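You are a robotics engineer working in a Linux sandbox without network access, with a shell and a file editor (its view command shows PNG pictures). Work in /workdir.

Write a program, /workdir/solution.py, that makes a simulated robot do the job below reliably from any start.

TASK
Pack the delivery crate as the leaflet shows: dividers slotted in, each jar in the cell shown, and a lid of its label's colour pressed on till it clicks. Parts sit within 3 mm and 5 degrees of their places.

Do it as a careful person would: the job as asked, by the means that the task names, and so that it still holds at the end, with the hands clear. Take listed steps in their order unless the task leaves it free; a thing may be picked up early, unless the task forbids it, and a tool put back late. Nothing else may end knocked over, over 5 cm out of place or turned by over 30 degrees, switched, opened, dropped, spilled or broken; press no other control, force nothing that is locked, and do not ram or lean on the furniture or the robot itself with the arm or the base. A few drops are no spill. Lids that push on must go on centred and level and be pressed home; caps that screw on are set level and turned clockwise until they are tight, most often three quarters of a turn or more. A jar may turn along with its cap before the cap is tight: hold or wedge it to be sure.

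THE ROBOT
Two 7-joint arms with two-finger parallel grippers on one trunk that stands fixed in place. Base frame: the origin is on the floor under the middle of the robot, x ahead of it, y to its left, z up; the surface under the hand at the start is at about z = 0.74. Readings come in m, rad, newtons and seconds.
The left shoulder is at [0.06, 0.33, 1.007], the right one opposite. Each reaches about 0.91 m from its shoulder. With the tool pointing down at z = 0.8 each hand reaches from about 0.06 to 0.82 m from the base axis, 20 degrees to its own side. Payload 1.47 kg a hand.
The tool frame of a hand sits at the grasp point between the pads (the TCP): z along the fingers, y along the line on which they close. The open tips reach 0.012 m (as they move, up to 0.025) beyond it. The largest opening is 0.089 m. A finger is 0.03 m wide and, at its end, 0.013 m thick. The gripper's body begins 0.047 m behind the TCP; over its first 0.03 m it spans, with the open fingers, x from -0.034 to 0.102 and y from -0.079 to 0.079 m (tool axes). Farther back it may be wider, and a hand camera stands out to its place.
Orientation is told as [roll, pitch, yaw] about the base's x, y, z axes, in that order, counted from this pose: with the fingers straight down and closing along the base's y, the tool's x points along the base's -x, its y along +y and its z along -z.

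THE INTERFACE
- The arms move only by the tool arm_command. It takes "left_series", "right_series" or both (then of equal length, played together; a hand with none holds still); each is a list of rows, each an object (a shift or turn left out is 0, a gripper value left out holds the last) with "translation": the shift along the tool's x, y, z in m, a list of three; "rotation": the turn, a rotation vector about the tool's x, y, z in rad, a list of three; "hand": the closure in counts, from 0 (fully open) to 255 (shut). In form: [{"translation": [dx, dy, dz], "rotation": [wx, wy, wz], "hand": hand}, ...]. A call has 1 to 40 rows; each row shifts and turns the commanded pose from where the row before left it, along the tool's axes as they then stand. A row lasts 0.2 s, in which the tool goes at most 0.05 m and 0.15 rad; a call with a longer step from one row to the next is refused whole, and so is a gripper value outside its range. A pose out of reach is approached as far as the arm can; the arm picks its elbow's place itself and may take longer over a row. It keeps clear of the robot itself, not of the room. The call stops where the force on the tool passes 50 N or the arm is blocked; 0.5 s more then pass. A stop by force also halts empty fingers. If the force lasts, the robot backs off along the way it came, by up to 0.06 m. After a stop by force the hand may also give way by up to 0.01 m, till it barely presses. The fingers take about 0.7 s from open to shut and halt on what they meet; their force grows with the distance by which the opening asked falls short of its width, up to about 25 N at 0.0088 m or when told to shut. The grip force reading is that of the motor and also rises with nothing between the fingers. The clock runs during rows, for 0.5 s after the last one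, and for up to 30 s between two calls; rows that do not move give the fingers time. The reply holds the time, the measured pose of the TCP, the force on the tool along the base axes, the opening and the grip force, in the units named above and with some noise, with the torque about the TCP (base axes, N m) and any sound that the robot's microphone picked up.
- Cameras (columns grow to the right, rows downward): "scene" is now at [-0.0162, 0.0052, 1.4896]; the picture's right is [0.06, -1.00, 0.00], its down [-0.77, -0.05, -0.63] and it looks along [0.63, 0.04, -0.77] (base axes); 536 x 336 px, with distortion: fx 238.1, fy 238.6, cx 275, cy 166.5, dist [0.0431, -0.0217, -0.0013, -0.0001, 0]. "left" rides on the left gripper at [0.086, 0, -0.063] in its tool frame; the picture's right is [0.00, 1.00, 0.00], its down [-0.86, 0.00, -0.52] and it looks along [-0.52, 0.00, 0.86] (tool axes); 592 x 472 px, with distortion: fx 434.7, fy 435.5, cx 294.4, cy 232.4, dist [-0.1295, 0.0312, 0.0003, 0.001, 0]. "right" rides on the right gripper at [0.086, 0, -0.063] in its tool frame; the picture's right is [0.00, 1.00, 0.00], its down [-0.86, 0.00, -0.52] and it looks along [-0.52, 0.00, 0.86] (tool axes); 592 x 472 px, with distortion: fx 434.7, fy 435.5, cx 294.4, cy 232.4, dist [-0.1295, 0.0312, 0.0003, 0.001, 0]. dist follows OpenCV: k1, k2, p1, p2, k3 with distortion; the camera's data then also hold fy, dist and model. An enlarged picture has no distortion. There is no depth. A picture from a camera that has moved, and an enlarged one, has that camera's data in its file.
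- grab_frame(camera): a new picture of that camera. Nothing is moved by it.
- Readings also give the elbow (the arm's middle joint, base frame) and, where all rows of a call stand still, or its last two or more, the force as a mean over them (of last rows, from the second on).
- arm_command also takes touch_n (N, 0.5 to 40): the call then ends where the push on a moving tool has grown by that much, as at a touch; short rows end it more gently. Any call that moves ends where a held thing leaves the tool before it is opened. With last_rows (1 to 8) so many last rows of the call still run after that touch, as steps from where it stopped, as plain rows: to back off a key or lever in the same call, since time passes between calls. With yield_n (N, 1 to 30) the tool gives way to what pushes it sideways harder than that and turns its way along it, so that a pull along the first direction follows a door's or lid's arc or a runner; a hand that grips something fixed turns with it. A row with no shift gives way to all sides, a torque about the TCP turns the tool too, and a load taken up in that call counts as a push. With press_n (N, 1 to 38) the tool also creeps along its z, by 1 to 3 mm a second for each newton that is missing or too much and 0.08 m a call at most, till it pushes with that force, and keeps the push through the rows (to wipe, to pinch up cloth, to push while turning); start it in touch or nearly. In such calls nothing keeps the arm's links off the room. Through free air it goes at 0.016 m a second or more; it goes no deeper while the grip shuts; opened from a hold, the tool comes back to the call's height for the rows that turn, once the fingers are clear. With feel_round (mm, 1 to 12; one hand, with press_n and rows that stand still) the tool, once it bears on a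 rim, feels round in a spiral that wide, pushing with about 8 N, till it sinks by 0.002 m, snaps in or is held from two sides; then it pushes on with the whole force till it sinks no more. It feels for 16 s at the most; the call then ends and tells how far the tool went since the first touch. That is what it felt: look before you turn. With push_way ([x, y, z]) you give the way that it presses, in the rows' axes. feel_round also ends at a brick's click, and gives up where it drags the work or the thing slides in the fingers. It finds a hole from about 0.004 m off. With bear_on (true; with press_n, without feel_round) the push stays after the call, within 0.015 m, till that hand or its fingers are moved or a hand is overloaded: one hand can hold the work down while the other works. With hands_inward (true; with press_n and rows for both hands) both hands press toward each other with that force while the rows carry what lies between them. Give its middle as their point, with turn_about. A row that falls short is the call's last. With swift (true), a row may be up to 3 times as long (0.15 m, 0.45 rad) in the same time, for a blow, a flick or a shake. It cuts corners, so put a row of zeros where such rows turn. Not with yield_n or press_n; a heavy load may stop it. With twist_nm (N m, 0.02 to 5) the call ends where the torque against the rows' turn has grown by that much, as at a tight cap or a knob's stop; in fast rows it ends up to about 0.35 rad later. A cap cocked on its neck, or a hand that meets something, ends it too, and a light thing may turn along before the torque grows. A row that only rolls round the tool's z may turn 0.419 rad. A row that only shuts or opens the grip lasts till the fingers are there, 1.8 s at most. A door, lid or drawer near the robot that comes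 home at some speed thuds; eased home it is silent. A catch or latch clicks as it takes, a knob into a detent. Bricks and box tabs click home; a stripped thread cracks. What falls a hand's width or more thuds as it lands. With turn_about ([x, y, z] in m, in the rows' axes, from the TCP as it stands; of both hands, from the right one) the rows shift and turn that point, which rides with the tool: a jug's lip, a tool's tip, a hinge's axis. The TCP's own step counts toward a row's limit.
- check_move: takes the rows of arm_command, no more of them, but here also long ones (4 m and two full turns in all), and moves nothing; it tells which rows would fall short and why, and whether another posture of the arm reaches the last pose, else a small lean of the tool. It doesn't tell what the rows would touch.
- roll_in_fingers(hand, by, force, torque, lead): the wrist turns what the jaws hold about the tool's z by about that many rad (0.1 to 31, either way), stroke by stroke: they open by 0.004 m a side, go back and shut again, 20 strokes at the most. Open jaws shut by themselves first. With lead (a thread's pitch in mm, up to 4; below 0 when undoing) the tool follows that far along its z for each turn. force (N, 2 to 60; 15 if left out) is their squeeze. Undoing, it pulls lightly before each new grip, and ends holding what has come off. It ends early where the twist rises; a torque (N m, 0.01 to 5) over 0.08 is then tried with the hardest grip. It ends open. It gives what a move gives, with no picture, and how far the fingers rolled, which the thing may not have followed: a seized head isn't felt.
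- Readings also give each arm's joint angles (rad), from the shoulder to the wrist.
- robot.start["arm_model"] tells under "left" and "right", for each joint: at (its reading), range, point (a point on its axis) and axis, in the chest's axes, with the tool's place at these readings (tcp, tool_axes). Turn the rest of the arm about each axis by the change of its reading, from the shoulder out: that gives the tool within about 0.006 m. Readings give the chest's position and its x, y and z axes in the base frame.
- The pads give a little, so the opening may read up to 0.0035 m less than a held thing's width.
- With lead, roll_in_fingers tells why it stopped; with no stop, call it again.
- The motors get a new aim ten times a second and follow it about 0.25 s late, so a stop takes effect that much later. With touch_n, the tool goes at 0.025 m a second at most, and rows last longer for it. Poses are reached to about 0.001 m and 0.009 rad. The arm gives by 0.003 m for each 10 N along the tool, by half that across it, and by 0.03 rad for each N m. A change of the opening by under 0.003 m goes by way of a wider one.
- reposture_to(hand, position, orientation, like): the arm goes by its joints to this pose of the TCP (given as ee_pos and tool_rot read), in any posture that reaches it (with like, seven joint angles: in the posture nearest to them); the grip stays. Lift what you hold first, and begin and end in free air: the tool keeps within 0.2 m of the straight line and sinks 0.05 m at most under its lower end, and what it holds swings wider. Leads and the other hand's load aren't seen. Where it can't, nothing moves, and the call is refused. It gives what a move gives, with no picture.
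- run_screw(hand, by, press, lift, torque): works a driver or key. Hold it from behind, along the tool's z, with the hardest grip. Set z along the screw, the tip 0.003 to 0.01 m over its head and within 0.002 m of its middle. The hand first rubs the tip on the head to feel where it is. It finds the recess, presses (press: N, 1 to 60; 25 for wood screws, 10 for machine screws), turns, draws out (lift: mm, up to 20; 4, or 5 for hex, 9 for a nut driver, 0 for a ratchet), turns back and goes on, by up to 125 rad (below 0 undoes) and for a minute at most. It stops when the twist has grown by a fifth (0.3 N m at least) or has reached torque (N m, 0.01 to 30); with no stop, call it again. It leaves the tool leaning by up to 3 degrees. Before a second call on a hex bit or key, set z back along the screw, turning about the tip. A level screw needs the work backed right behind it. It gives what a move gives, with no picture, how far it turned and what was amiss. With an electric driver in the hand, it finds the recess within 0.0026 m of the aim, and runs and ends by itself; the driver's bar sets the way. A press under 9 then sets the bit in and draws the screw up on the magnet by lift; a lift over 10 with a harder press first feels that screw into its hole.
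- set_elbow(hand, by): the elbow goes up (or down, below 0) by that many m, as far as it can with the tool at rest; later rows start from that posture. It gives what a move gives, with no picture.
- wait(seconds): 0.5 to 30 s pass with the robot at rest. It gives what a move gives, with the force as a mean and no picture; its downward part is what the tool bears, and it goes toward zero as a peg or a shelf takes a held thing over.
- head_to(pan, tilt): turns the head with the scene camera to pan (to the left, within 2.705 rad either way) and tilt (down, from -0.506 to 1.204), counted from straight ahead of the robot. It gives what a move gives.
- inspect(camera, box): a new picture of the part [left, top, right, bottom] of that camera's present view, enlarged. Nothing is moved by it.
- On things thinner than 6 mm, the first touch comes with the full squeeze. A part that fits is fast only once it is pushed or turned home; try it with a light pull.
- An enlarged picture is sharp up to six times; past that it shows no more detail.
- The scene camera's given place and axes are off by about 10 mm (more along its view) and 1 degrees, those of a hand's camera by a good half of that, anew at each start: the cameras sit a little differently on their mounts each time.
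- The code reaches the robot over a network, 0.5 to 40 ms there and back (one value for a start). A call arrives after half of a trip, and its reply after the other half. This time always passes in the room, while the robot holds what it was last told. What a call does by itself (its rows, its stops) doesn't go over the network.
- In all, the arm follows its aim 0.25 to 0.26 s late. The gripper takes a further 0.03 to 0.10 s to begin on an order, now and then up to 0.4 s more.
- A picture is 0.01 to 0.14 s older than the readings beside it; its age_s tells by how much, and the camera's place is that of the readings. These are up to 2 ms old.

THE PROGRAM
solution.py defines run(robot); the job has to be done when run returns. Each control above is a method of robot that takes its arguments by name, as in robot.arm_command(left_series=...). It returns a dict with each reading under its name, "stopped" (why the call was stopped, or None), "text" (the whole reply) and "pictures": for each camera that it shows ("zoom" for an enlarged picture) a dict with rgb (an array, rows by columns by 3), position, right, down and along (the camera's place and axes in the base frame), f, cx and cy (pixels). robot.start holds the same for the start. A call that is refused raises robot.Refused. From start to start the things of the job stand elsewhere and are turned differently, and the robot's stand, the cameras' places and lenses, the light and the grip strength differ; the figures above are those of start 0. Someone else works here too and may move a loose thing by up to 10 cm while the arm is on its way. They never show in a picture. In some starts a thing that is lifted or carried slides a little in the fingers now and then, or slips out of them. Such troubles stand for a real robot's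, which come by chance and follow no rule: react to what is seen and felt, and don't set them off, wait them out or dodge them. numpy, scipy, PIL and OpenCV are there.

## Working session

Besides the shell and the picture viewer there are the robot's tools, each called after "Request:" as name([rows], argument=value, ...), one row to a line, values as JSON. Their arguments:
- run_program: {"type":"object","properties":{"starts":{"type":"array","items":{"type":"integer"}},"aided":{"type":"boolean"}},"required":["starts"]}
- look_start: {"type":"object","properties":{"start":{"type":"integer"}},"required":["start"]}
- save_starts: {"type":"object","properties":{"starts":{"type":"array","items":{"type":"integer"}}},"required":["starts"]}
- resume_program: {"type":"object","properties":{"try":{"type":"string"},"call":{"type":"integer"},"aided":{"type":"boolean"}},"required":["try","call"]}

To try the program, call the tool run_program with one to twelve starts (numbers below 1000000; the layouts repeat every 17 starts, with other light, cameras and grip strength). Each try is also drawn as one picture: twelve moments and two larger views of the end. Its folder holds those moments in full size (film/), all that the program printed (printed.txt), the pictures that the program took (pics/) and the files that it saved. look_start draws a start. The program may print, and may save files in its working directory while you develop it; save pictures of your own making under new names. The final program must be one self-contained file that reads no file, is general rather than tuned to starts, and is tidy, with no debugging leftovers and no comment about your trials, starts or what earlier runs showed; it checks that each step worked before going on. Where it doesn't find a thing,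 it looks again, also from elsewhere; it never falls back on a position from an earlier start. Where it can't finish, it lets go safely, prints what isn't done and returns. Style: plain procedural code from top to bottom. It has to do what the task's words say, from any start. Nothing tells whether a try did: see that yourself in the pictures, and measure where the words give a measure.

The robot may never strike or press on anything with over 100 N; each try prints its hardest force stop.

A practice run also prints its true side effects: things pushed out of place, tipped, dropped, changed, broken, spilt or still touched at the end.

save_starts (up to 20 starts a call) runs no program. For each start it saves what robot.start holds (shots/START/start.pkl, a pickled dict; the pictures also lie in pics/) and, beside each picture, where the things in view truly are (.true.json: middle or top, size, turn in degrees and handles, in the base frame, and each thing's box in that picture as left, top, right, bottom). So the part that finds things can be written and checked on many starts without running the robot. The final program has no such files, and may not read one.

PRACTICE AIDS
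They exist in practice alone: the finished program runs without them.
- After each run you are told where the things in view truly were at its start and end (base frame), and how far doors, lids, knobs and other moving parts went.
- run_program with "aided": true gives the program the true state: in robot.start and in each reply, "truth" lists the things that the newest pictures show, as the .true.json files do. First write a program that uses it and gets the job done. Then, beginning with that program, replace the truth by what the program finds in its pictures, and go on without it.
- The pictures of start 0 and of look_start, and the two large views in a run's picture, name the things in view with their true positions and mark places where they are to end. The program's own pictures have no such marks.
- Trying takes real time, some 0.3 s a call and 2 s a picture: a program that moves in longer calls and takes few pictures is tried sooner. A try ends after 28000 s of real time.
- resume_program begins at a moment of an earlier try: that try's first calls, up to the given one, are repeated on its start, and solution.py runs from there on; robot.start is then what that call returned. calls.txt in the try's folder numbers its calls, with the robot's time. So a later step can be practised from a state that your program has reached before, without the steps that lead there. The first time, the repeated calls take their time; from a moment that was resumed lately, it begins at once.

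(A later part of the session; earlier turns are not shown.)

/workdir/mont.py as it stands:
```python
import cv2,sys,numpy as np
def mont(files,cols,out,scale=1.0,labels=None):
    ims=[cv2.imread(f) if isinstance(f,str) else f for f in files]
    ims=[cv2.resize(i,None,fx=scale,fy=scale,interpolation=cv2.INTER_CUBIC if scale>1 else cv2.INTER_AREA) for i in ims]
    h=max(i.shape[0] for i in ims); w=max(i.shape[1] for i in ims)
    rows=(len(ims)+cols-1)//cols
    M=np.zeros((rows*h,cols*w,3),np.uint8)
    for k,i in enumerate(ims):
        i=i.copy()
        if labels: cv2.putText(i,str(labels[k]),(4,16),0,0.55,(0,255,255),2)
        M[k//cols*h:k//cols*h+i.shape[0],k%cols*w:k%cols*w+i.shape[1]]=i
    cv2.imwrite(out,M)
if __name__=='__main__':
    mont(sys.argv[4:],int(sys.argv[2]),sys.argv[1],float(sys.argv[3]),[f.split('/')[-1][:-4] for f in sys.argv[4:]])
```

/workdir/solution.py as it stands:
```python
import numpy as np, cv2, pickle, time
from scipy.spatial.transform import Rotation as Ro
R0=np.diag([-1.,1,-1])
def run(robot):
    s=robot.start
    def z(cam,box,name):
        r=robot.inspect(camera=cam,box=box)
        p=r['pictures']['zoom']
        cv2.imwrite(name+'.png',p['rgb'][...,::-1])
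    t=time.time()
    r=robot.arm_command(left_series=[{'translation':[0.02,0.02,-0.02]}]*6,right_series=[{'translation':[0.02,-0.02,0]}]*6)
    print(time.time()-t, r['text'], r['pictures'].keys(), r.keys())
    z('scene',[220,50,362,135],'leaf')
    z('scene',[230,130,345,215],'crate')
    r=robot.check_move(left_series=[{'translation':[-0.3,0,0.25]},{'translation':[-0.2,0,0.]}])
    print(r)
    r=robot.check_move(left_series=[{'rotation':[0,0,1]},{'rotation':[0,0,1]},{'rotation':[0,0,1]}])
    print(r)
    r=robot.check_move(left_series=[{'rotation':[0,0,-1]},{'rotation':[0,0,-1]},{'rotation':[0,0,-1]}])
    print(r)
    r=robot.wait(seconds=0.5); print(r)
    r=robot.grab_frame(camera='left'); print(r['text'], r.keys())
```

```bash
cd /workdir; python3 - <<'E'
import pickle,numpy as np
np.set_printoptions(precision=4,suppress=True,linewidth=200)
for i in range(0,17,2):
    d=pickle.load(open(f'shots/{i}/start.pkl','rb'))
    for h in ('left','right'):
        p=d['pictures'][h]; A=np.array(d['arm_model'][h]['tool_axes']).T
        C=np.array([p['right'],p['down'],p['along']]).T
        print(i,h,A.T@(p['position']-d[h+'_ee_pos']),(A.T@C).T.ravel(),p['f'],p['fy'],p['cx'],p['cy'],p['dist'])
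    p=d['pictures']['scene'];print('   ',p['position'],p['f'],p['fy'],p['cx'],p['cy'],p['dist'],p['model'])
E
cat > lib0.py <<'E'
import numpy as np, cv2, pickle, time
from scipy.spatial.transform import Rotation as Ro
DOWN=np.diag([-1.,1,-1])
S={}
def rz(a): return Ro.from_rotvec([0,0,a]).as_matrix()
def ori(yaw,lean=0.): return rz(yaw)@DOWN@Ro.from_rotvec([0,lean,0]).as_matrix()
def pose(h):
    return np.array(S['r'][h+'_ee_pos']), Ro.from_euler('xyz',S['r'][h+'_tool_rot']).as_matrix()@DOWN
def rows_to(p,R,q,Q,step=0.04,turn=0.14):
    w=Ro.from_matrix(R.T@Q).as_rotvec()
    n=max(1,int(np.ceil(max(np.linalg.norm(q-p)/step,np.linalg.norm(w)/turn))))
    rows=[]
    for k in range(n):
        Rk=R@Ro.from_rotvec(w*k/n).as_matrix()
        rows.append({'translation':(Rk.T@(q-p)/n).tolist(),'rotation':(w/n).tolist()})
    return rows
def go(robot,h,q,Q,hand=None,still=2,**kw):
    rows=rows_to(*pose(h),np.array(q,float),Q)+[{} for _ in range(still)]
    if hand is not None: rows[0]['hand']=hand
    while rows:
        S['r']=robot.arm_command(**{h+'_series':rows[:40]},**kw); rows=rows[40:]
    p,R=pose(h)
    print(h,'go',np.round(q,4),'err mm',np.round((p-q)*1e3,2),'mrad',np.round(Ro.from_matrix(R@Q.T).as_rotvec()*1e3,1),S['r']['stopped'],S['r'][h+'_joint angles'],S['r'][h+'_width'],S['r']['clock'])
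shots=[]
def snap(robot,cam,name,box=None):
    t=time.time()
    r=robot.grab_frame(camera=cam) if box is None else robot.inspect(camera=cam,box=box)
    p=r['pictures'][cam if box is None else 'zoom']
    shots.append(dict(p,name=name,cam=cam,r={k:v for k,v in S['r'].items() if k not in('pictures','text')},truth=r.get('truth')))
    cv2.imwrite(name+'.png',p['rgb'][...,::-1])
def dump(): pickle.dump(shots,open('shots.pkl','wb'))
E
cat > main.py <<'E'
def run(robot):
    S['r']=robot.start
    D=np.radians
    go(robot,'left',[0.40,0.40,1.05],ori(0))
    h='right'
    go(robot,h,[0.60,-0.06,0.95],ori(0)); snap(robot,h,'c0')
    for k in range(3):
        S['r']=robot.arm_command(right_series=[{}]); print(S['r']['right_ee_pos'],S['r']['right_tool_rot'])
    for k in range(3):
        go(robot,h,[0.60,-0.06,0.95],ori(0))
    for k in range(1,4):
        go(robot,h,[0.60+0.0003*k,-0.06,0.95],ori(0))
    go(robot,h,[0.50,-0.16,0.97],ori(D(-90))); snap(robot,h,'c1')
    go(robot,h,[0.40,-0.06,0.95],ori(D(-179))); snap(robot,h,'c2')
    go(robot,h,[0.50,0.04,0.97],ori(D(-265))); snap(robot,h,'c3')
    go(robot,h,[0.45,-0.06,0.86],ori(D(-180))); snap(robot,h,'c4')
    go(robot,h,[0.50,-0.06,0.83],ori(D(-180))); snap(robot,h,'c5')
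    snap(robot,h,'c5z',[220,20,370,140])
    go(robot,h,[0.50,0.0,0.83],ori(D(-90))); snap(robot,h,'c6')
    snap(robot,h,'c6z',[220,20,370,140])
    go(robot,h,[0.50,-0.24,0.83],ori(D(-90))); snap(robot,h,'c7')
    go(robot,h,[0.65,-0.12,0.93],ori(D(-90))); snap(robot,h,'d0')
    go(robot,h,[0.65,-0.06,0.85],ori(D(-90))); snap(robot,h,'d1')
    go(robot,h,[0.66,-0.06,0.85],ori(D(0))); snap(robot,h,'d2')
    go(robot,h,[0.60,-0.06,0.87],ori(D(0),D(-30))); snap(robot,h,'d3')
    go(robot,h,[0.52,-0.337,0.84],ori(D(0))); snap(robot,h,'l0')
    go(robot,h,[0.48,-0.337,0.79],ori(D(0))); snap(robot,h,'l1')
    go(robot,h,[0.48,-0.337,1.0],ori(D(0)))
    h='left'
    go(robot,h,[0.54,0.28,0.92],ori(0)); snap(robot,h,'j0')
    go(robot,h,[0.50,0.28,0.87],ori(0)); snap(robot,h,'j1')
    go(robot,h,[0.40,0.28,0.87],ori(0,D(-25))); snap(robot,h,'j2')
    go(robot,h,[0.50,0.28,0.97],ori(D(90))); snap(robot,h,'j3')
    go(robot,h,[0.55,0.28,0.97],ori(D(179))); snap(robot,h,'j4')
    for c in (0,60,120,180,220,255):
        go(robot,h,[0.45,0.10,1.0],ori(D(180)),hand=c,still=5); snap(robot,h,f'f{c}')
        snap(robot,'scene',f'fs{c}',[180,130,290,200])
    dump()
E
cat lib0.py main.py > solution.py
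```

```text
0 left [ 0.0858  0.     -0.0618] [-0.0019  1.     -0.0002 -0.8559 -0.0018 -0.517  -0.517  -0.0009  0.8559] 434.7 435.5 294.4 232.4 [-0.1295  0.0312  0.0003  0.001   0.    ]
0 right [ 0.0857 -0.0004 -0.063 ] [-0.0018  1.      0.     -0.8559 -0.0016 -0.5171 -0.5171 -0.0009  0.8559] 434.7 435.5 294.4 232.4 [-0.1295  0.0312  0.0003  0.001   0.    ]
    [-0.0162  0.0052  1.4896] 238.1 238.6 275.0 166.5 [ 0.0431 -0.0217 -0.0013 -0.0001  0.    ] radial
2 left [ 0.0865  0.0003 -0.0615] [-0.0011  1.      0.0014 -0.8562 -0.0002 -0.5167 -0.5167 -0.0018  0.8562] 434.7 435.5 294.4 232.4 [-0.1295  0.0312  0.0003  0.001   0.    ]
2 right [ 0.0865  0.0008 -0.063 ] [-0.001   1.      0.0015 -0.8562 -0.0001 -0.5167 -0.5167 -0.0018  0.8562] 434.7 435.5 294.4 232.4 [-0.1295  0.0312  0.0003  0.001   0.    ]
    [-0.0156  0.001   1.4901] 242.8 243.4 275.0 166.5 [ 0.0431 -0.0217 -0.0013 -0.0001  0.    ] radial
4 left [ 0.0862  0.     -0.0619] [-0.0002  1.     -0.0011 -0.8556 -0.0008 -0.5176 -0.5176  0.0008  0.8556] 434.7 435.5 294.4 232.4 [-0.1295  0.0312  0.0003  0.001   0.    ]
4 right [ 0.0866 -0.0003 -0.063 ] [-0.0001  1.     -0.0011 -0.8558 -0.0006 -0.5172 -0.5172  0.0009  0.8558] 434.7 435.5 294.4 232.4 [-0.1295  0.0312  0.0003  0.001   0.    ]
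    [-0.0151 -0.0092  1.4914] 250.7 251.2 275.0 166.5 [ 0.0431 -0.0217 -0.0013 -0.0001  0.    ] radial
6 left [ 0.0862  0.0001 -0.062 ] [-0.0007  1.     -0.0008 -0.857  -0.0011 -0.5153 -0.5153  0.0003  0.857 ] 434.7 435.5 294.4 232.4 [-0.1295  0.0312  0.0003  0.001   0.    ]
6 right [ 0.0861  0.0005 -0.0627] [-0.0008  1.     -0.0006 -0.8569 -0.0011 -0.5156 -0.5156  0.0001  0.8569] 434.7 435.5 294.4 232.4 [-0.1295  0.0312  0.0003  0.001   0.    ]
    [-0.0145  0.0076  1.4921] 219.8 220.3 275.0 166.5 [ 0.0431 -0.0217 -0.0013 -0.0001  0.    ] radial
8 left [ 0.0864  0.0004 -0.0619] [ 0.0005  1.     -0.0001 -0.8559  0.0004 -0.5173 -0.5173  0.0003  0.8559] 434.7 435.5 294.4 232.4 [-0.1295  0.0312  0.0003  0.001   0.    ]
8 right [ 0.0862  0.0007 -0.0629] [-0.0002  1.     -0.0003 -0.856  -0.0003 -0.517  -0.517   0.0002  0.856 ] 434.7 435.5 294.4 232.4 [-0.1295  0.0312  0.0003  0.001   0.    ]
    [-0.0156 -0.0016  1.4901] 255.9 256.4 275.0 166.5 [ 0.0431 -0.0217 -0.0013 -0.0001  0.    ] radial
10 left [ 0.086  -0.0002 -0.0621] [ 0.      1.      0.0009 -0.8565  0.0004 -0.516  -0.516  -0.0008  0.8565] 434.7 435.5 294.4 232.4 [-0.1295  0.0312  0.0003  0.001   0.    ]
10 right [ 0.0865 -0.0006 -0.063 ] [-0.0002  1.      0.0009 -0.8566  0.0003 -0.5161 -0.5161 -0.0009  0.8566] 434.7 435.5 294.4 232.4 [-0.1295  0.0312  0.0003  0.001   0.    ]
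    [-0.0181  0.0007  1.4869] 274.3 274.9 275.0 166.5 [ 0.0431 -0.0217 -0.0013 -0.0001  0.    ] radial
12 left [ 0.0861 -0.0003 -0.0618] [-0.0007  1.      0.0005 -0.8565 -0.0004 -0.5162 -0.5162 -0.0007  0.8565] 434.7 435.5 294.4 232.4 [-0.1295  0.0312  0.0003  0.001   0.    ]
12 right [ 0.0866 -0.0003 -0.0628] [-0.0007  1.      0.0006 -0.8566 -0.0003 -0.516  -0.516  -0.0008  0.8566] 434.7 435.5 294.4 232.4 [-0.1295  0.0312  0.0003  0.001   0.    ]
    [-0.0159 -0.      1.4898] 241.9 242.4 275.0 166.5 [ 0.0431 -0.0217 -0.0013 -0.0001  0.    ] radial
14 left [ 0.0861  0.0003 -0.0617] [ 0.0005  1.      0.0003 -0.8557  0.0007 -0.5174 -0.5174  0.      0.8557] 434.7 435.5 294.4 232.4 [-0.1295  0.0312  0.0003  0.001   0.    ]
14 right [ 0.0855  0.     -0.0633] [ 0.0003  1.      0.0008 -0.8557  0.0006 -0.5175 -0.5175 -0.0004  0.8557] 434.7 435.5 294.4 232.4 [-0.1295  0.0312  0.0003  0.001   0.    ]
    [-0.0155  0.0056  1.4906] 225.8 226.3 275.0 166.5 [ 0.0431 -0.0217 -0.0013 -0.0001  0.    ] radial
16 left [ 0.086  -0.0004 -0.0616] [ 0.0014  1.      0.0006 -0.8555  0.0015 -0.5177 -0.5177  0.0002  0.8555] 434.7 435.5 294.4 232.4 [-0.1295  0.0312  0.0003  0.001   0.    ]
16 right [ 0.0863 -0.0007 -0.0628] [ 0.0015  1.      0.0006 -0.8556  0.0016 -0.5177 -0.5177  0.0002  0.8556] 434.7 435.5 294.4 232.4 [-0.1295  0.0312  0.0003  0.001   0.    ]
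    [-0.0187 -0.004   1.4864] 262.4 263.0 275.0 166.5 [ 0.0431 -0.0217 -0.0013 -0.0001  0.    ] radial
```

Request:
run_program(starts=[0], aided=true)

```text
start 0: the program ran to its end; ended at 72 s after 69 calls; force stops 0; side effects: none; picture: runs/005_start0/film.png
truly, at the start (base frame, m): delivery crate middle [0.499, -0.06, 0.759], turned -90.0 degrees; long divider middle [0.646, -0.05, 0.767], turned -90.0 degrees; short divider middle [0.682, -0.05, 0.767], turned -90.0 degrees; short divider middle [0.718, -0.05, 0.767], turned -90.0 degrees; short divider middle [0.754, -0.05, 0.767], turned -90.0 degrees; yellow label jar middle [0.735, 0.366, 0.783], turned 79.0 degrees; red label jar middle [0.486, 0.28, 0.783], turned 96.0 degrees; green label jar middle [0.714, 0.077, 0.779], turned -83.0 degrees; blue label jar middle [0.674, 0.47, 0.779], turned -47.0 degrees; green label jar middle [0.61, 0.278, 0.783], turned 160.0 degrees; yellow label jar middle [0.7, 0.265, 0.783], turned -65.0 degrees; blue label jar middle [0.71, 0.186, 0.783], turned -95.0 degrees; red label jar middle [0.455, 0.449, 0.779], turned 95.0 degrees; yellow jar lid middle [0.471, -0.337, 0.751], turned -179.0 degrees; red jar lid middle [0.702, -0.188, 0.747], turned 75.0 degrees; green jar lid middle [0.626, -0.301, 0.751], turned -6.0 degrees
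truly, at the end (base frame, m): delivery crate middle [0.499, -0.06, 0.759], turned -90.0 degrees; long divider middle [0.646, -0.05, 0.767], turned -90.0 degrees; short divider middle [0.682, -0.05, 0.767], turned -90.0 degrees; short divider middle [0.718, -0.05, 0.767], turned -90.0 degrees; short divider middle [0.754, -0.05, 0.767], turned -90.0 degrees; yellow label jar middle [0.735, 0.366, 0.783], turned 79.0 degrees; red label jar middle [0.486, 0.28, 0.783], turned 96.0 degrees; green label jar middle [0.714, 0.077, 0.779], turned -83.0 degrees; blue label jar middle [0.674, 0.47, 0.779], turned -47.0 degrees; green label jar middle [0.61, 0.278, 0.783], turned 160.0 degrees; yellow label jar middle [0.7, 0.265, 0.783], turned -65.0 degrees; blue label jar middle [0.71, 0.186, 0.783], turned -95.0 degrees; red label jar middle [0.455, 0.449, 0.779], turned 95.0 degrees; yellow jar lid middle [0.471, -0.337, 0.751], turned -179.0 degrees; red jar lid middle [0.702, -0.188, 0.747], turned 75.0 degrees; green jar lid middle [0.626, -0.301, 0.751], turned -6.0 degrees
 0.93] err mm [0.  0.7 0. ] mrad [-0.  -2.  -0.2] None [1.072, 0.972, -1.271, 1.304, 0.915, 1.482, -1.681] 0.089 35.2
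right go [ 0.65 -0.06  0.85] err mm [ 1.1  0.8 -0.6] mrad [-0.  -2.  -0.2] None [1.093, 1.119, -1.199, 1.264, 1.021, 1.389, -1.604] 0.089 36.7
right go [ 0.66 -0.06  0.85] err mm [-0.7 -0.9  0.9] mrad [-2.  0.  0.] None [0.937, 0.953, -0.862, 1.239, 0.71, 1.253, -3.061] 0.089 40.1
right go [ 0.6  -0.06  0.87] err mm [ 0.6 -0.8 -0.8] mrad [-1.7 -0.4 -1. ] None [1.429, 0.571, -0.939, 2.08, 0.473, 0.293, -2.894] 0.089 41.8
right go [ 0.52  -0.337  0.84 ] err mm [-1.3  0.5 -1.2] mrad [ 2. -2.  0.] None [-0.531, 0.175, 0.522, 2.258, -0.127, 0.733, -3.063] 0.089 44.5
right go [ 0.48  -0.337  0.79 ] err mm [-1.4 -0.3  0.6] mrad [ 2.  2. -2.] None [-0.534, 0.18, 0.503, 2.431, -0.159, 0.56, -3.042] 0.089 45.8
right go [ 0.48  -0.337  1.   ] err mm [0.1 2.1 1.1] mrad [ 2.  2. -2.] None [-1.972, 0.403, 2.107, 2.126, -0.36, 1.251, -2.85] 0.089 48.1
left go [0.54 0.28 0.92] err mm [ 0.2  0.4 -1.9] mrad [ 2.  3. -0.] None [1.937, -0.586, -1.648, 2.032, -0.649, 1.154, -2.566] 0.0891 50.2
left go [0.5  0.28 0.87] err mm [-0.2  1.2  0.4] mrad [ 2.  2. -0.] None [1.817, -0.581, -1.606, 2.241, -0.707, 1.011, -2.508] 0.0891 51.6
left go [0.4  0.28 0.87] err mm [ 1.2 -1.7 -0.3] mrad [-5.4  0.3 -0.5] None [0.965, -0.749, -0.96, 2.885, -1.257, 0.625, -2.093] 0.0891 53.3
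left go [0.5  0.28 0.97] err mm [-1.1  0.5  1.4] mrad [ 4.  -7.   1.2] None [1.201, -0.197, -1.028, 2.135, -0.194, 1.11, -1.302] 0.0891 56.7
left go [0.55 0.28 0.97] err mm [-0.2  0.3  0.2] mrad [-1.9  4.  -2.1] None [1.133, 0.157, -1.087, 1.937, 0.154, 1.14, -0.033] 0.0891 60.0
left go [0.45 0.1  1.  ] err mm [-1.   0.8  0.2] mrad [-2.  -4.   3.6] None [1.353, -0.119, -0.785, 2.037, -0.091, 1.187, 0.609] 0.0891 62.8
left go [0.45 0.1  1.  ] err mm [-0.1 -0.2  0.4] mrad [-2.  -4.   3.6] None [1.353, -0.112, -0.785, 2.033, -0.086, 1.187, 0.606] 0.068 64.6
left go [0.45 0.1  1.  ] err mm [ 0.   0.4 -0.7] mrad [ 5.   5.  -7.6] None [1.353, -0.099, -0.789, 2.023, -0.079, 1.199, 0.588] 0.0469 66.3
left go [0.45 0.1  1.  ] err mm [0.2 0.3 0.3] mrad [-3.   5.   1.6] None [1.351, -0.106, -0.789, 2.026, -0.075, 1.194, 0.593] 0.0259 68.1
left go [0.45 0.1  1.  ] err mm [ 1.1 -0.7 -0.6] mrad [-3.  -3.   1.6] None [1.351, -0.108, -0.785, 2.032, -0.082, 1.183, 0.6] 0.0119 69.9
left go [0.45 0.1  1.  ] err mm [0.  0.  0.2] mrad [ 5.  -4.   2.6] None [1.351, -0.108, -0.782, 2.028, -0.087, 1.192, 0.606] 0.0 71.7
```

```bash
cd /workdir; d=$(ls -d runs/* | tail -1); echo $d; cat $d/printed.txt
```

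```text
runs/005_start0
left go [0.4  0.4  1.05] err mm [-0.4 -1.2  0.3] mrad [ 0. -2.  0.] None [1.114, -0.895, -0.867, 2.185, -0.639, 1.621, -2.702] 0.0891 2.0
right go [ 0.6  -0.06  0.95] err mm [-0.7 -1.6  0.6] mrad [0. 0. 0.] None [1.115, 0.648, -0.92, 1.442, 0.518, 1.307, -2.981] 0.089 4.3
[0.5994, -0.0616, 0.9508] [0.0, 0.0, 0.0]
[0.5994, -0.0616, 0.9508] [0.0, 0.0, 0.0]
[0.5994, -0.0616, 0.9508] [0.0, 0.0, 0.0]
right go [ 0.6  -0.06  0.95] err mm [-0.3  0.8  0. ] mrad [0. 0. 0.] None [1.112, 0.651, -0.915, 1.435, 0.52, 1.309, -2.978] 0.089 7.6
right go [ 0.6  -0.06  0.95] err mm [ 0.8 -0.1  0.1] mrad [0. 0. 0.] None [1.108, 0.653, -0.913, 1.431, 0.52, 1.309, -2.979] 0.089 8.7
right go [ 0.6  -0.06  0.95] err mm [-0.1 -0.2  0.1] mrad [ 0.  0. -2.] None [1.11, 0.651, -0.913, 1.435, 0.52, 1.309, -2.978] 0.089 9.8
right go [ 0.6003 -0.06    0.95  ] err mm [ 0.9  0.4 -0.1] mrad [0. 0. 0.] None [1.107, 0.654, -0.911, 1.428, 0.52, 1.311, -2.979] 0.089 10.9
right go [ 0.6006 -0.06    0.95  ] err mm [-0.6  0.3  0. ] mrad [ 0. -2.  0.] None [1.124, 0.663, -0.939, 1.433, 0.539, 1.314, -2.988] 0.089 12.0
right go [ 0.6009 -0.06    0.95  ] err mm [ 0.4  0.5 -0.1] mrad [0. 0. 0.] None [1.121, 0.667, -0.937, 1.428, 0.541, 1.318, -2.988] 0.089 13.1
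right go [ 0.5  -0.16  0.97] err mm [-0.5  0.2  0.6] mrad [ 1.  -4.   3.8] None [1.82, 0.529, -1.667, 1.998, 0.56, 1.248, -1.63] 0.089 16.4
right go [ 0.4  -0.06  0.95] err mm [-0.3  1.3  0.9] mrad [-2.   2.  -1.9] None [2.119, 1.023, -1.866, 2.112, 0.956, 1.517, -0.075] 0.089 19.8
right go [0.5  0.04 0.97] err mm [ 1.2 -1.8 -1.7] mrad [1.4 7.1 1.9] None [1.618, 1.152, -1.702, 1.485, 1.161, 1.731, 1.555] 0.089 22.9
right go [ 0.45 -0.06  0.86] err mm [-0.5 -0.5  1.5] mrad [-0.  -3.  -1.6] None [1.902, 1.101, -1.613, 2.087, 1.138, 1.377, -0.15] 0.089 26.1
right go [ 0.5  -0.06  0.83] err mm [-0.3  1.3 -1.2] mrad [-0.  -2.  -1.6] None [1.702, 1.14, -1.48, 1.941, 1.192, 1.339, -0.173] 0.089 27.4
right go [0.5  0.   0.83] err mm [ 0.5 -0.2  0. ] mrad [-0.   4.   3.8] None [1.653, 1.009, -1.321, 1.803, 1.049, 1.243, -1.564] 0.089 30.8
right go [ 0.5  -0.24  0.83] err mm [-0.1 -2.   0. ] mrad [ 0.   2.  -0.2] None [1.546, 0.873, -1.484, 2.22, 1.016, 1.114, -2.08] 0.089 33.0
right go [ 0.65 -0.12  0.93] err mm [0.  0.7 0. ] mrad [-0.  -2.  -0.2] None [1.072, 0.972, -1.271, 1.304, 0.915, 1.482, -1.681] 0.089 35.2
right go [ 0.65 -0.06  0.85] err mm [ 1.1  0.8 -0.6] mrad [-0.  -2.  -0.2] None [1.093, 1.119, -1.199, 1.264, 1.021, 1.389, -1.604] 0.089 36.7
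right go [ 0.66 -0.06  0.85] err mm [-0.7 -0.9  0.9] mrad [-2.  0.  0.] None [0.937, 0.953, -0.862, 1.239, 0.71, 1.253, -3.061] 0.089 40.1
right go [ 0.6  -0.06  0.87] err mm [ 0.6 -0.8 -0.8] mrad [-1.7 -0.4 -1. ] None [1.429, 0.571, -0.939, 2.08, 0.473, 0.293, -2.894] 0.089 41.8
right go [ 0.52  -0.337  0.84 ] err mm [-1.3  0.5 -1.2] mrad [ 2. -2.  0.] None [-0.531, 0.175, 0.522, 2.258, -0.127, 0.733, -3.063] 0.089 44.5
right go [ 0.48  -0.337  0.79 ] err mm [-1.4 -0.3  0.6] mrad [ 2.  2. -2.] None [-0.534, 0.18, 0.503, 2.431, -0.159, 0.56, -3.042] 0.089 45.8
right go [ 0.48  -0.337  1.   ] err mm [0.1 2.1 1.1] mrad [ 2.  2. -2.] None [-1.972, 0.403, 2.107, 2.126, -0.36, 1.251, -2.85] 0.089 48.1
left go [0.54 0.28 0.92] err mm [ 0.2  0.4 -1.9] mrad [ 2.  3. -0.] None [1.937, -0.586, -1.648, 2.032, -0.649, 1.154, -2.566] 0.0891 50.2
left go [0.5  0.28 0.87] err mm [-0.2  1.2  0.4] mrad [ 2.  2. -0.] None [1.817, -0.581, -1.606, 2.241, -0.707, 1.011, -2.508] 0.0891 51.6
left go [0.4  0.28 0.87] err mm [ 1.2 -1.7 -0.3] mrad [-5.4  0.3 -0.5] None [0.965, -0.749, -0.96, 2.885, -1.257, 0.625, -2.093] 0.0891 53.3
left go [0.5  0.28 0.97] err mm [-1.1  0.5  1.4] mrad [ 4.  -7.   1.2] None [1.201, -0.197, -1.028, 2.135, -0.194, 1.11, -1.302] 0.0891 56.7
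left go [0.55 0.28 0.97] err mm [-0.2  0.3  0.2] mrad [-1.9  4.  -2.1] None [1.133, 0.157, -1.087, 1.937, 0.154, 1.14, -0.033] 0.0891 60.0
left go [0.45 0.1  1.  ] err mm [-1.   0.8  0.2] mrad [-2.  -4.   3.6] None [1.353, -0.119, -0.785, 2.037, -0.091, 1.187, 0.609] 0.0891 62.8
left go [0.45 0.1  1.  ] err mm [-0.1 -0.2  0.4] mrad [-2.  -4.   3.6] None [1.353, -0.112, -0.785, 2.033, -0.086, 1.187, 0.606] 0.068 64.6
left go [0.45 0.1  1.  ] err mm [ 0.   0.4 -0.7] mrad [ 5.   5.  -7.6] None [1.353, -0.099, -0.789, 2.023, -0.079, 1.199, 0.588] 0.0469 66.3
left go [0.45 0.1  1.  ] err mm [0.2 0.3 0.3] mrad [-3.   5.   1.6] None [1.351, -0.106, -0.789, 2.026, -0.075, 1.194, 0.593] 0.0259 68.1
left go [0.45 0.1  1.  ] err mm [ 1.1 -0.7 -0.6] mrad [-3.  -3.   1.6] None [1.351, -0.108, -0.785, 2.032, -0.082, 1.183, 0.6] 0.0119 69.9
left go [0.45 0.1  1.  ] err mm [0.  0.  0.2] mrad [ 5.  -4.   2.6] None [1.351, -0.108, -0.782, 2.028, -0.087, 1.192, 0.606] 0.0 71.7
```

```bash
cd /workdir; d=runs/005_start0; python3 mont.py tmp/a.png 3 1 $d/c{0,1,2,3,4,5,5z,6,6z}.png;  python3 mont.py tmp/b.png 3 1 $d/{d0,d1,d2,d3,l0,l1,j0,j1,j2}.png
```

```text
(no output)
```

View /workdir/tmp/a.png

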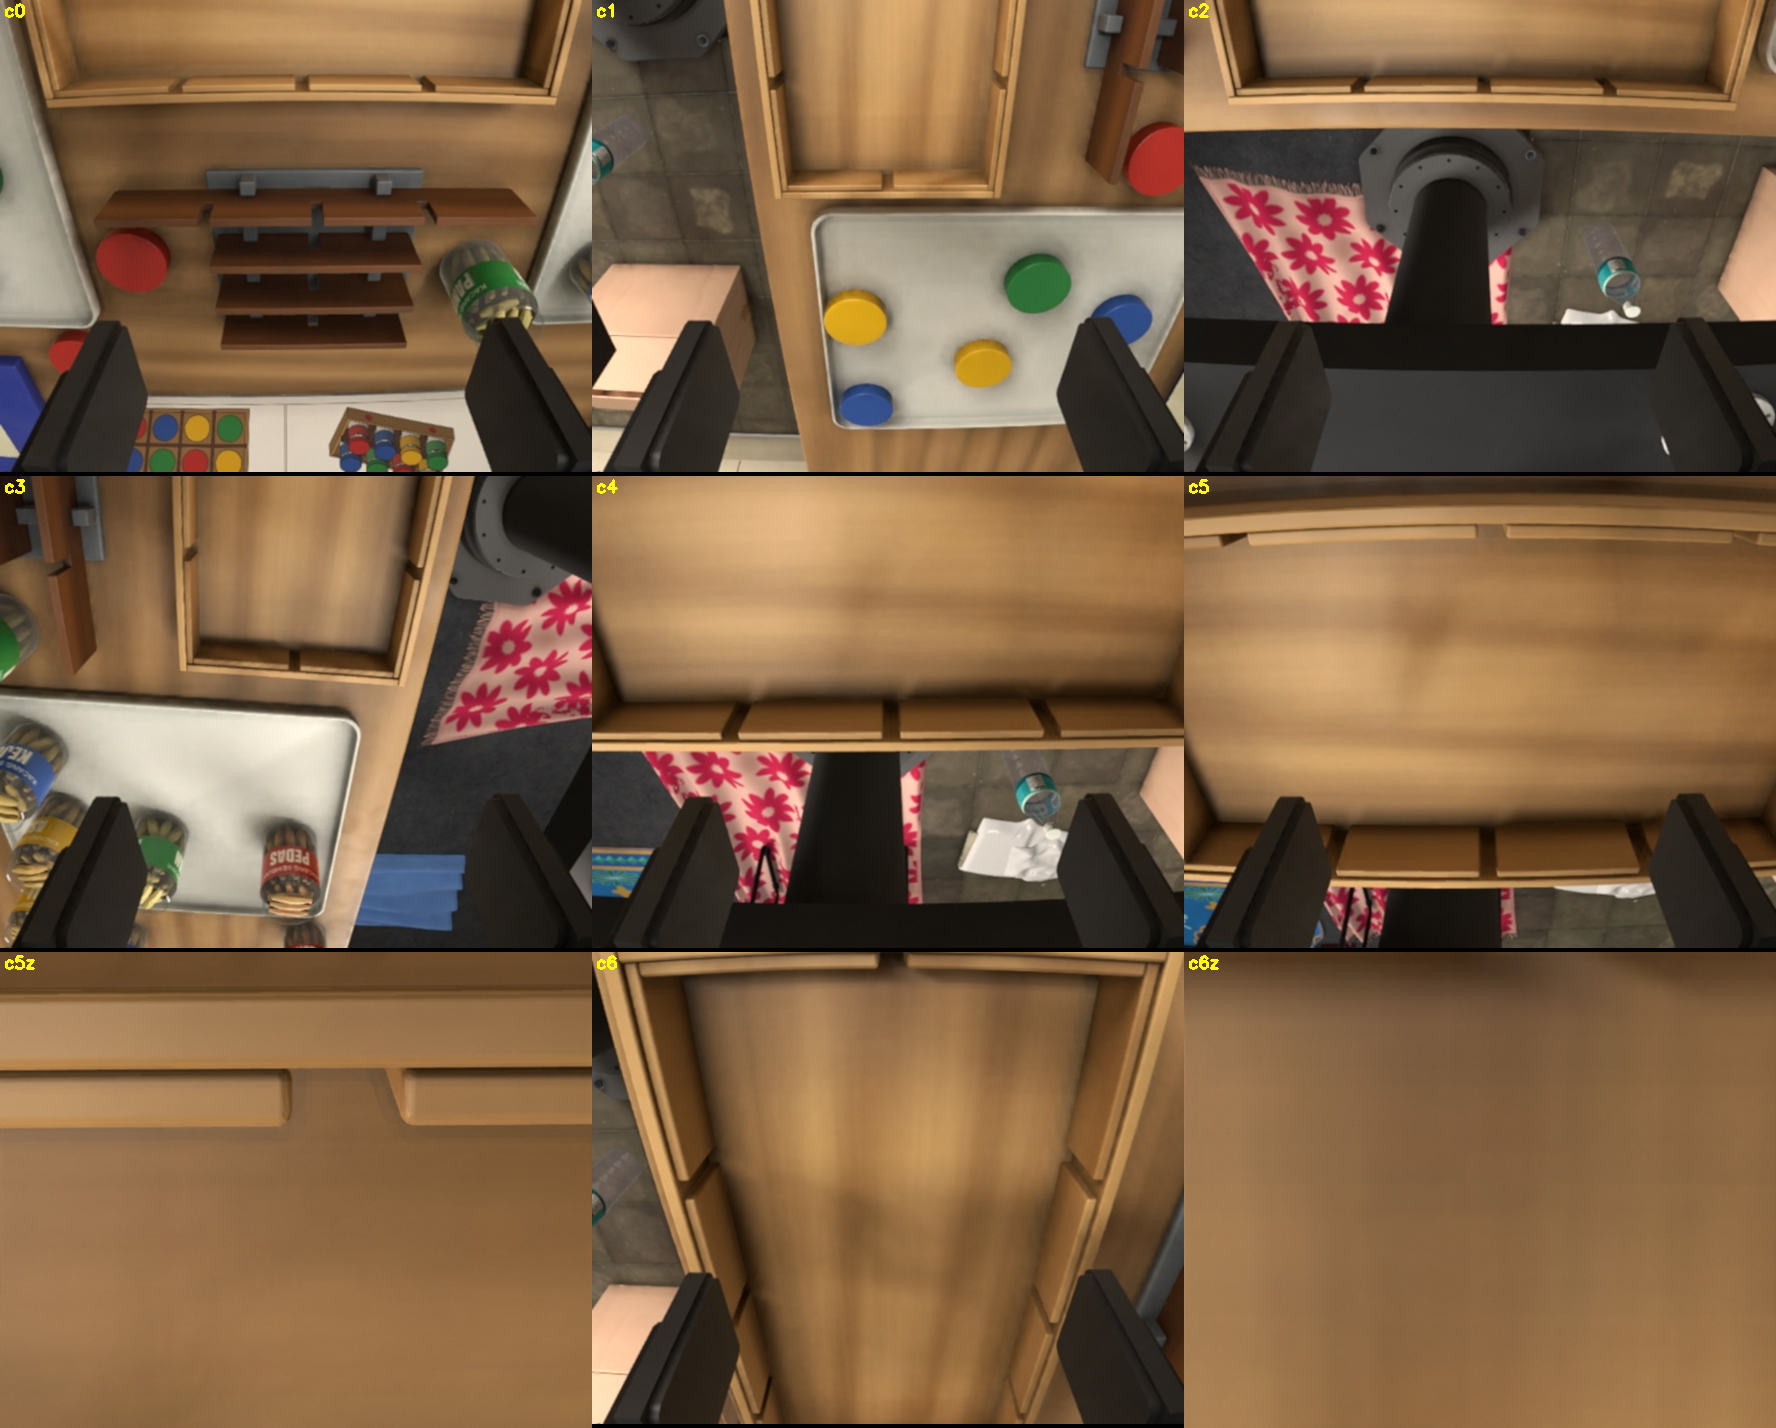

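View /workdir/tmp/b.png

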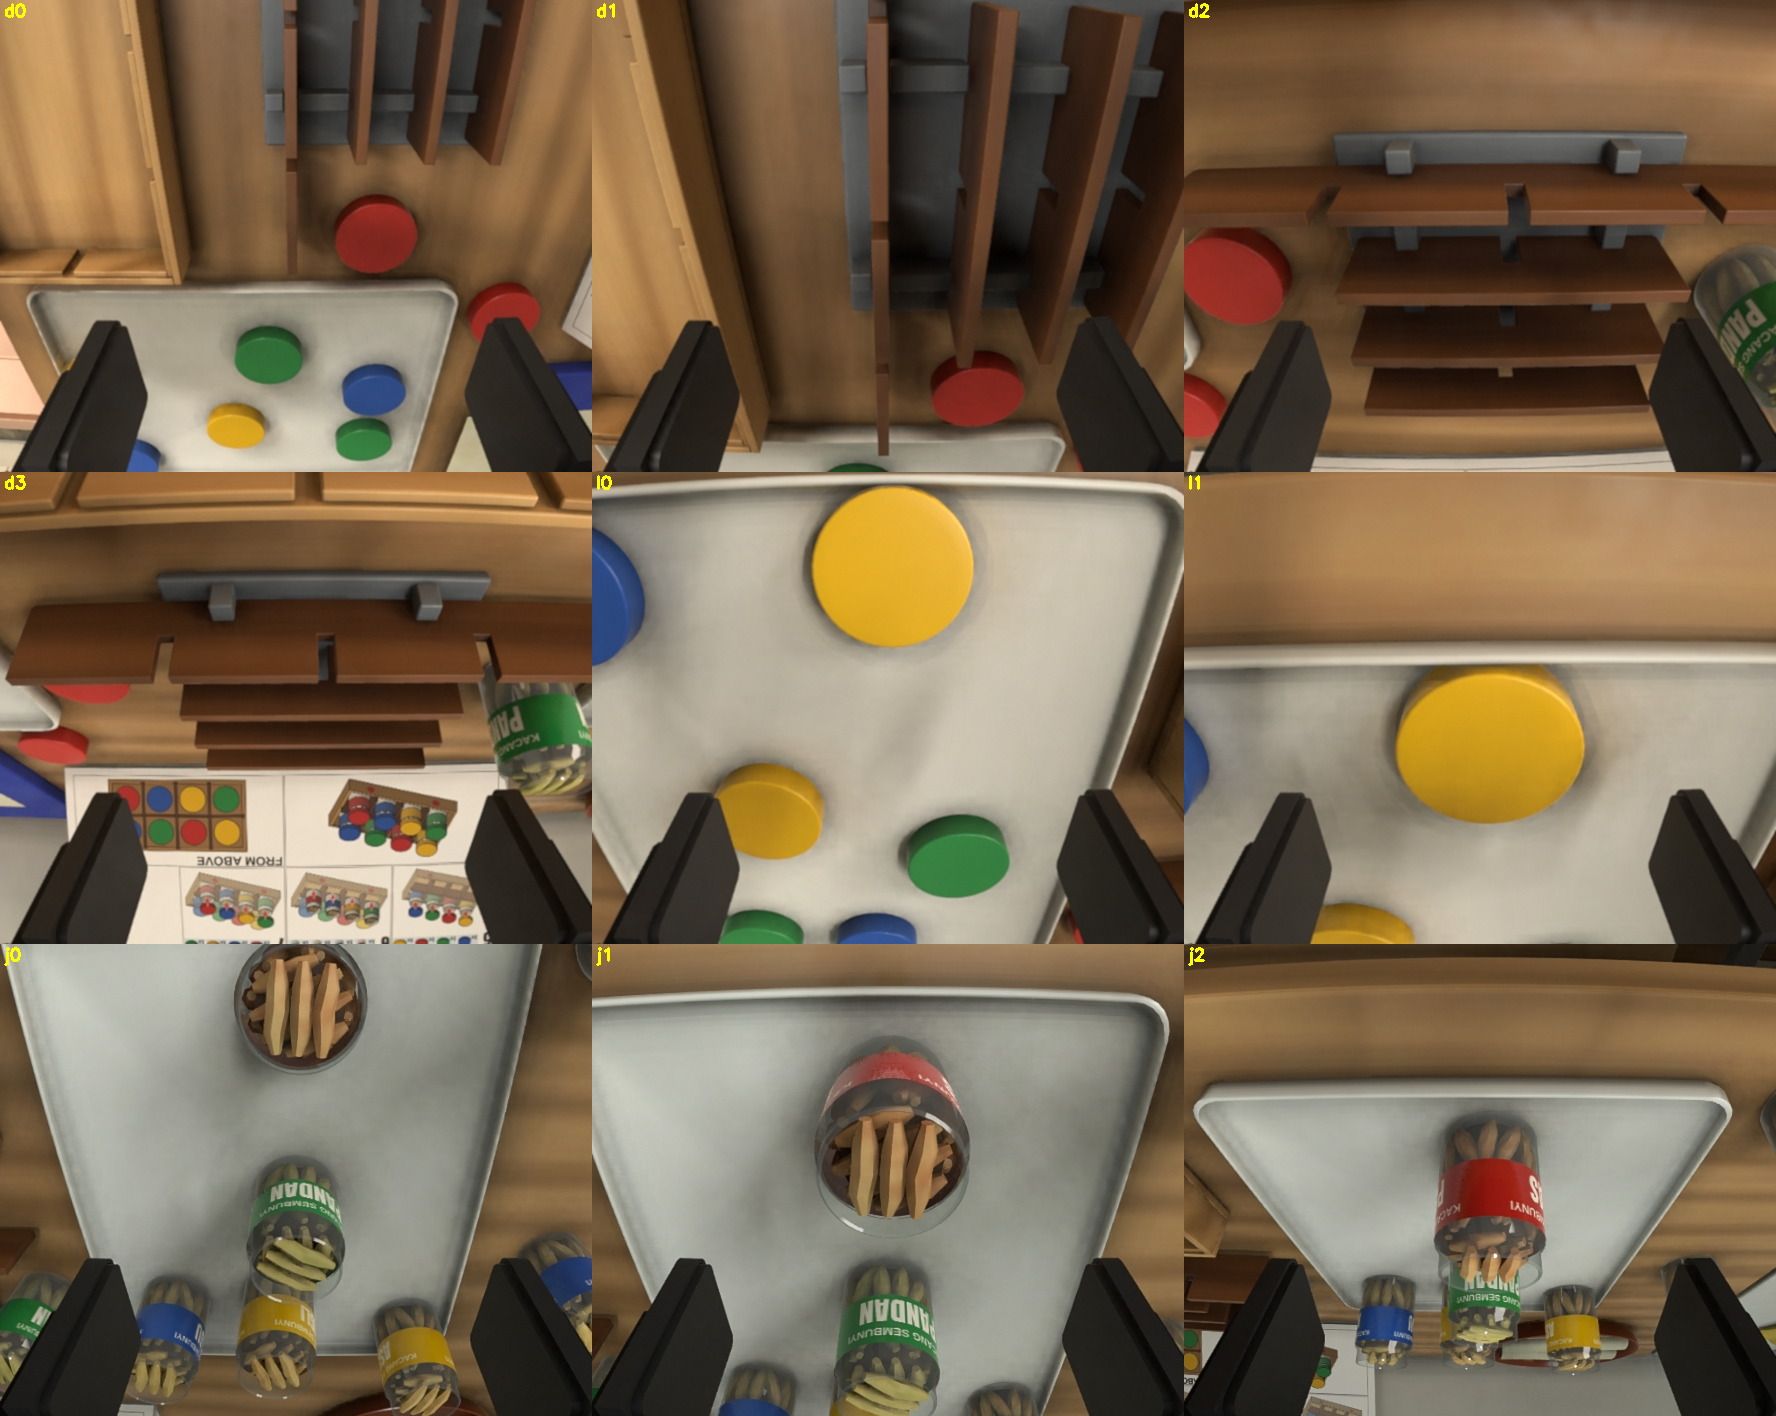

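```bash
cd /workdir; cat > off.py <<'E'
import numpy as np, cv2, pickle
from scipy.spatial.transform import Rotation as Ro
from scipy.optimize import least_squares
np.set_printoptions(precision=4,suppress=True,linewidth=200)
def rot(w): return cv2.Rodrigues(np.asarray(w,float))[0]
def campose(v,c):
    C=np.array([v['right'],v['down'],v['along']]).T
    u,_,vt=np.linalg.svd(C); C=u@vt
    return np.array(v['position'])+C@c[:3], C@rot(c[3:])
def proj(v,X,c):
    P,C=campose(v,c); q=(np.asarray(X,float)-P)@C
    x,y=q[...,0]/q[...,2],q[...,1]/q[...,2]
    if 'dist' in v:
        k1,k2,p1,p2,k3=v['dist']; r=np.minimum(x*x+y*y,1.5); g=1+k1*r+k2*r*r
        x,y=x*g+2*p1*x*y+p2*(r+2*x*x),y*g+p1*(r+2*y*y)+2*p2*x*y
    return np.stack([v['f']*x+v['cx'],v.get('fy',v['f'])*y+v['cy']],-1)
def rays(v,uv,c):
    K=np.array([[v['f'],0,v['cx']],[0,v.get('fy',v['f']),v['cy']],[0,0,1]])
    n=cv2.undistortPointsIter(np.asarray(uv,float).reshape(-1,1,2),K,np.array(v.get('dist',[0.]*5)),None,None,(3,30,1e-9)).reshape(-1,2)
    P,C=campose(v,c); d=np.c_[n,np.ones(len(n))]@C.T
    return P,d/np.linalg.norm(d,axis=1,keepdims=True)
def ortho(v,c,o,a,b,na,nb):
    X=np.array(o)+np.arange(na)[None,:,None]*np.array(a)+np.arange(nb)[:,None,None]*np.array(b)
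    u=proj(v,X,c).astype(np.float32)
    return cv2.remap(v['rgb'],u[...,0],u[...,1],cv2.INTER_CUBIC)[...,::-1].copy()
E
cat > t1.py <<'E'
from off import *
sh=pickle.load(open('runs/005_start0/shots.pkl','rb'))
sift=cv2.SIFT_create(contrastThreshold=0.012)
for cam in ('right','left'):
    V=[v for v in sh if v['cam']==cam and 'dist' in v and (v['name'][0]!='f' or v['name']=='f0')]
    F=[]
    for v in V:
        g=cv2.cvtColor(v['rgb'],cv2.COLOR_RGB2GRAY); m=np.full(g.shape,255,np.uint8); m[305:,:155]=0; m[305:,455:]=0
        k,d=sift.detectAndCompute(g,m); F.append((np.array([p.pt for p in k])-0.25,d))
    M=[]
    for i in range(len(V)):
        for j in range(i):
            mm=[a for a,b in cv2.BFMatcher().knnMatch(F[i][1],F[j][1],k=2) if a.distance<0.7*b.distance]
            if len(mm)>5: M.append((i,j,F[i][0][[a.queryIdx for a in mm]],F[j][0][[a.trainIdx for a in mm]]))
    def res(c):
        o=[]
        for i,j,a,b in M:
            P,d=rays(V[i],a,c);Q,e=rays(V[j],b,c); t=(Q-P)/np.linalg.norm(Q-P)
            o.append(435*np.einsum('ij,ij->i',np.cross(t,d),e)/np.sqrt((np.cross(t,d)**2).sum(1)+(np.cross(t,e)**2).sum(1)))
        return np.concatenate(o)
    c=np.zeros(6)
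    for s in (4,1,0.3):
        r=least_squares(res,c,loss='cauchy',f_scale=s,x_scale=0.01); c=r.x
    e=res(c); print(cam,c*1e3,len(e),(abs(e)<0.5).sum(),np.median(abs(e)),np.sqrt(np.diag(np.linalg.inv(r.jac.T@r.jac)))*0.3*1e3)
    pickle.dump(c,open(f'tmp/c_{cam}.pkl','wb'))
E
python3 t1.py;  d=runs/005_start0; python3 mont.py tmp/a.png 3 0.8 $d/{f0,f180,f255,fs0,fs180,fs255}.png
```

```text
right [ -3.2201   0.3914  -2.7195 -10.122    3.9998   4.8468] 1128 493 1.129373330600898 [0.0618 0.2574 0.4214 0.1838 0.3323 0.5229]
left [-0.794  16.9762 12.4351 16.7991 -8.4163  3.4434] 425 171 1.8872387939243063 [0.0741 1.9079 3.1025 0.5951 0.8643 0.9594]
```

View /workdir/tmp/a.png

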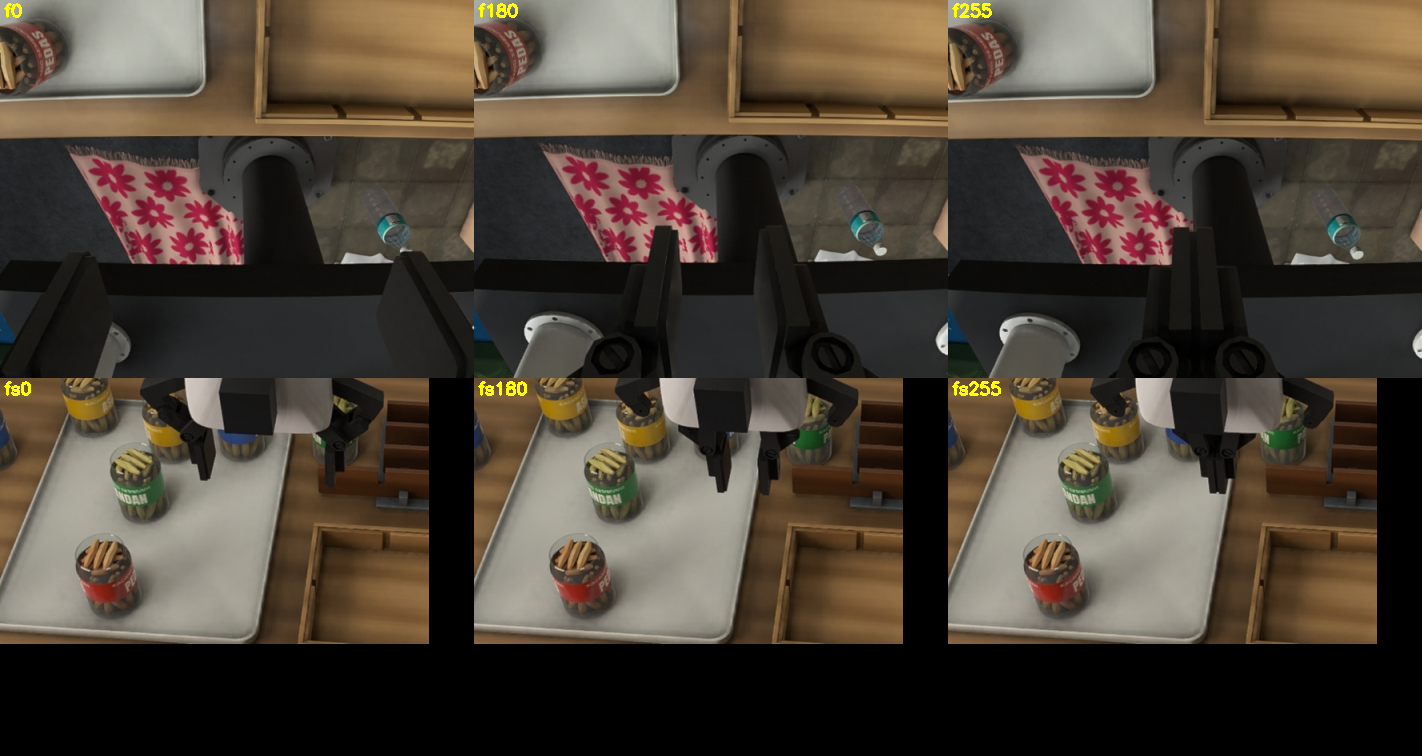

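```bash
cd /workdir; cat > t2.py <<'E'
from off import *
from mont import mont
sh={v['name']:v for v in pickle.load(open('runs/005_start0/shots.pkl','rb'))}
c=pickle.load(open('tmp/c_right.pkl','rb'))
def grid(im,step):
    for k in range(0,im.shape[1],step): im[:8,k]=255
    for k in range(0,im.shape[0],step): im[k,:8]=255
    return im
o=[]
# 0.05mm/px
o.append(grid(ortho(sh['c5z'],c,[0.580,-0.05,0.778],[0,-5e-5,0],[-5e-5,0,0],420,360),20))
o.append(grid(ortho(sh['c5'],c,[0.436,-0.05,0.778],[0,-5e-5,0],[-5e-5,0,0],420,360),20))
o.append(grid(ortho(sh['c4'],c,[0.436,-0.05,0.778],[0,-5e-5,0],[-5e-5,0,0],420,360),20))
o.append(grid(ortho(sh['c0'],c,[0.580,-0.05,0.778],[0,-5e-5,0],[-5e-5,0,0],420,360),20))
# inner face of the near wall, 0.1mm/px
o.append(grid(ortho(sh['c5'],c,[0.433,-0.04,0.780],[0,-1e-4,0],[0,0,-1e-4],420,420),10))
# face of long divider
o.append(grid(ortho(sh['d3'],c,[0.643,-0.03,0.790],[0,-1e-4,0],[0,0,-1e-4],420,420),10))
o.append(grid(ortho(sh['d2'],c,[0.679,-0.03,0.790],[0,-1e-4,0],[0,0,-1e-4],420,420),10))
o.append(grid(ortho(sh['d1'],c,[0.667,-0.03,0.788],[0,-1e-4,0],[-1e-4,0,0],420,420),10))
mont(o,4,'tmp/a.png')
E
python3 t2.py
```

```text
(no output)
```

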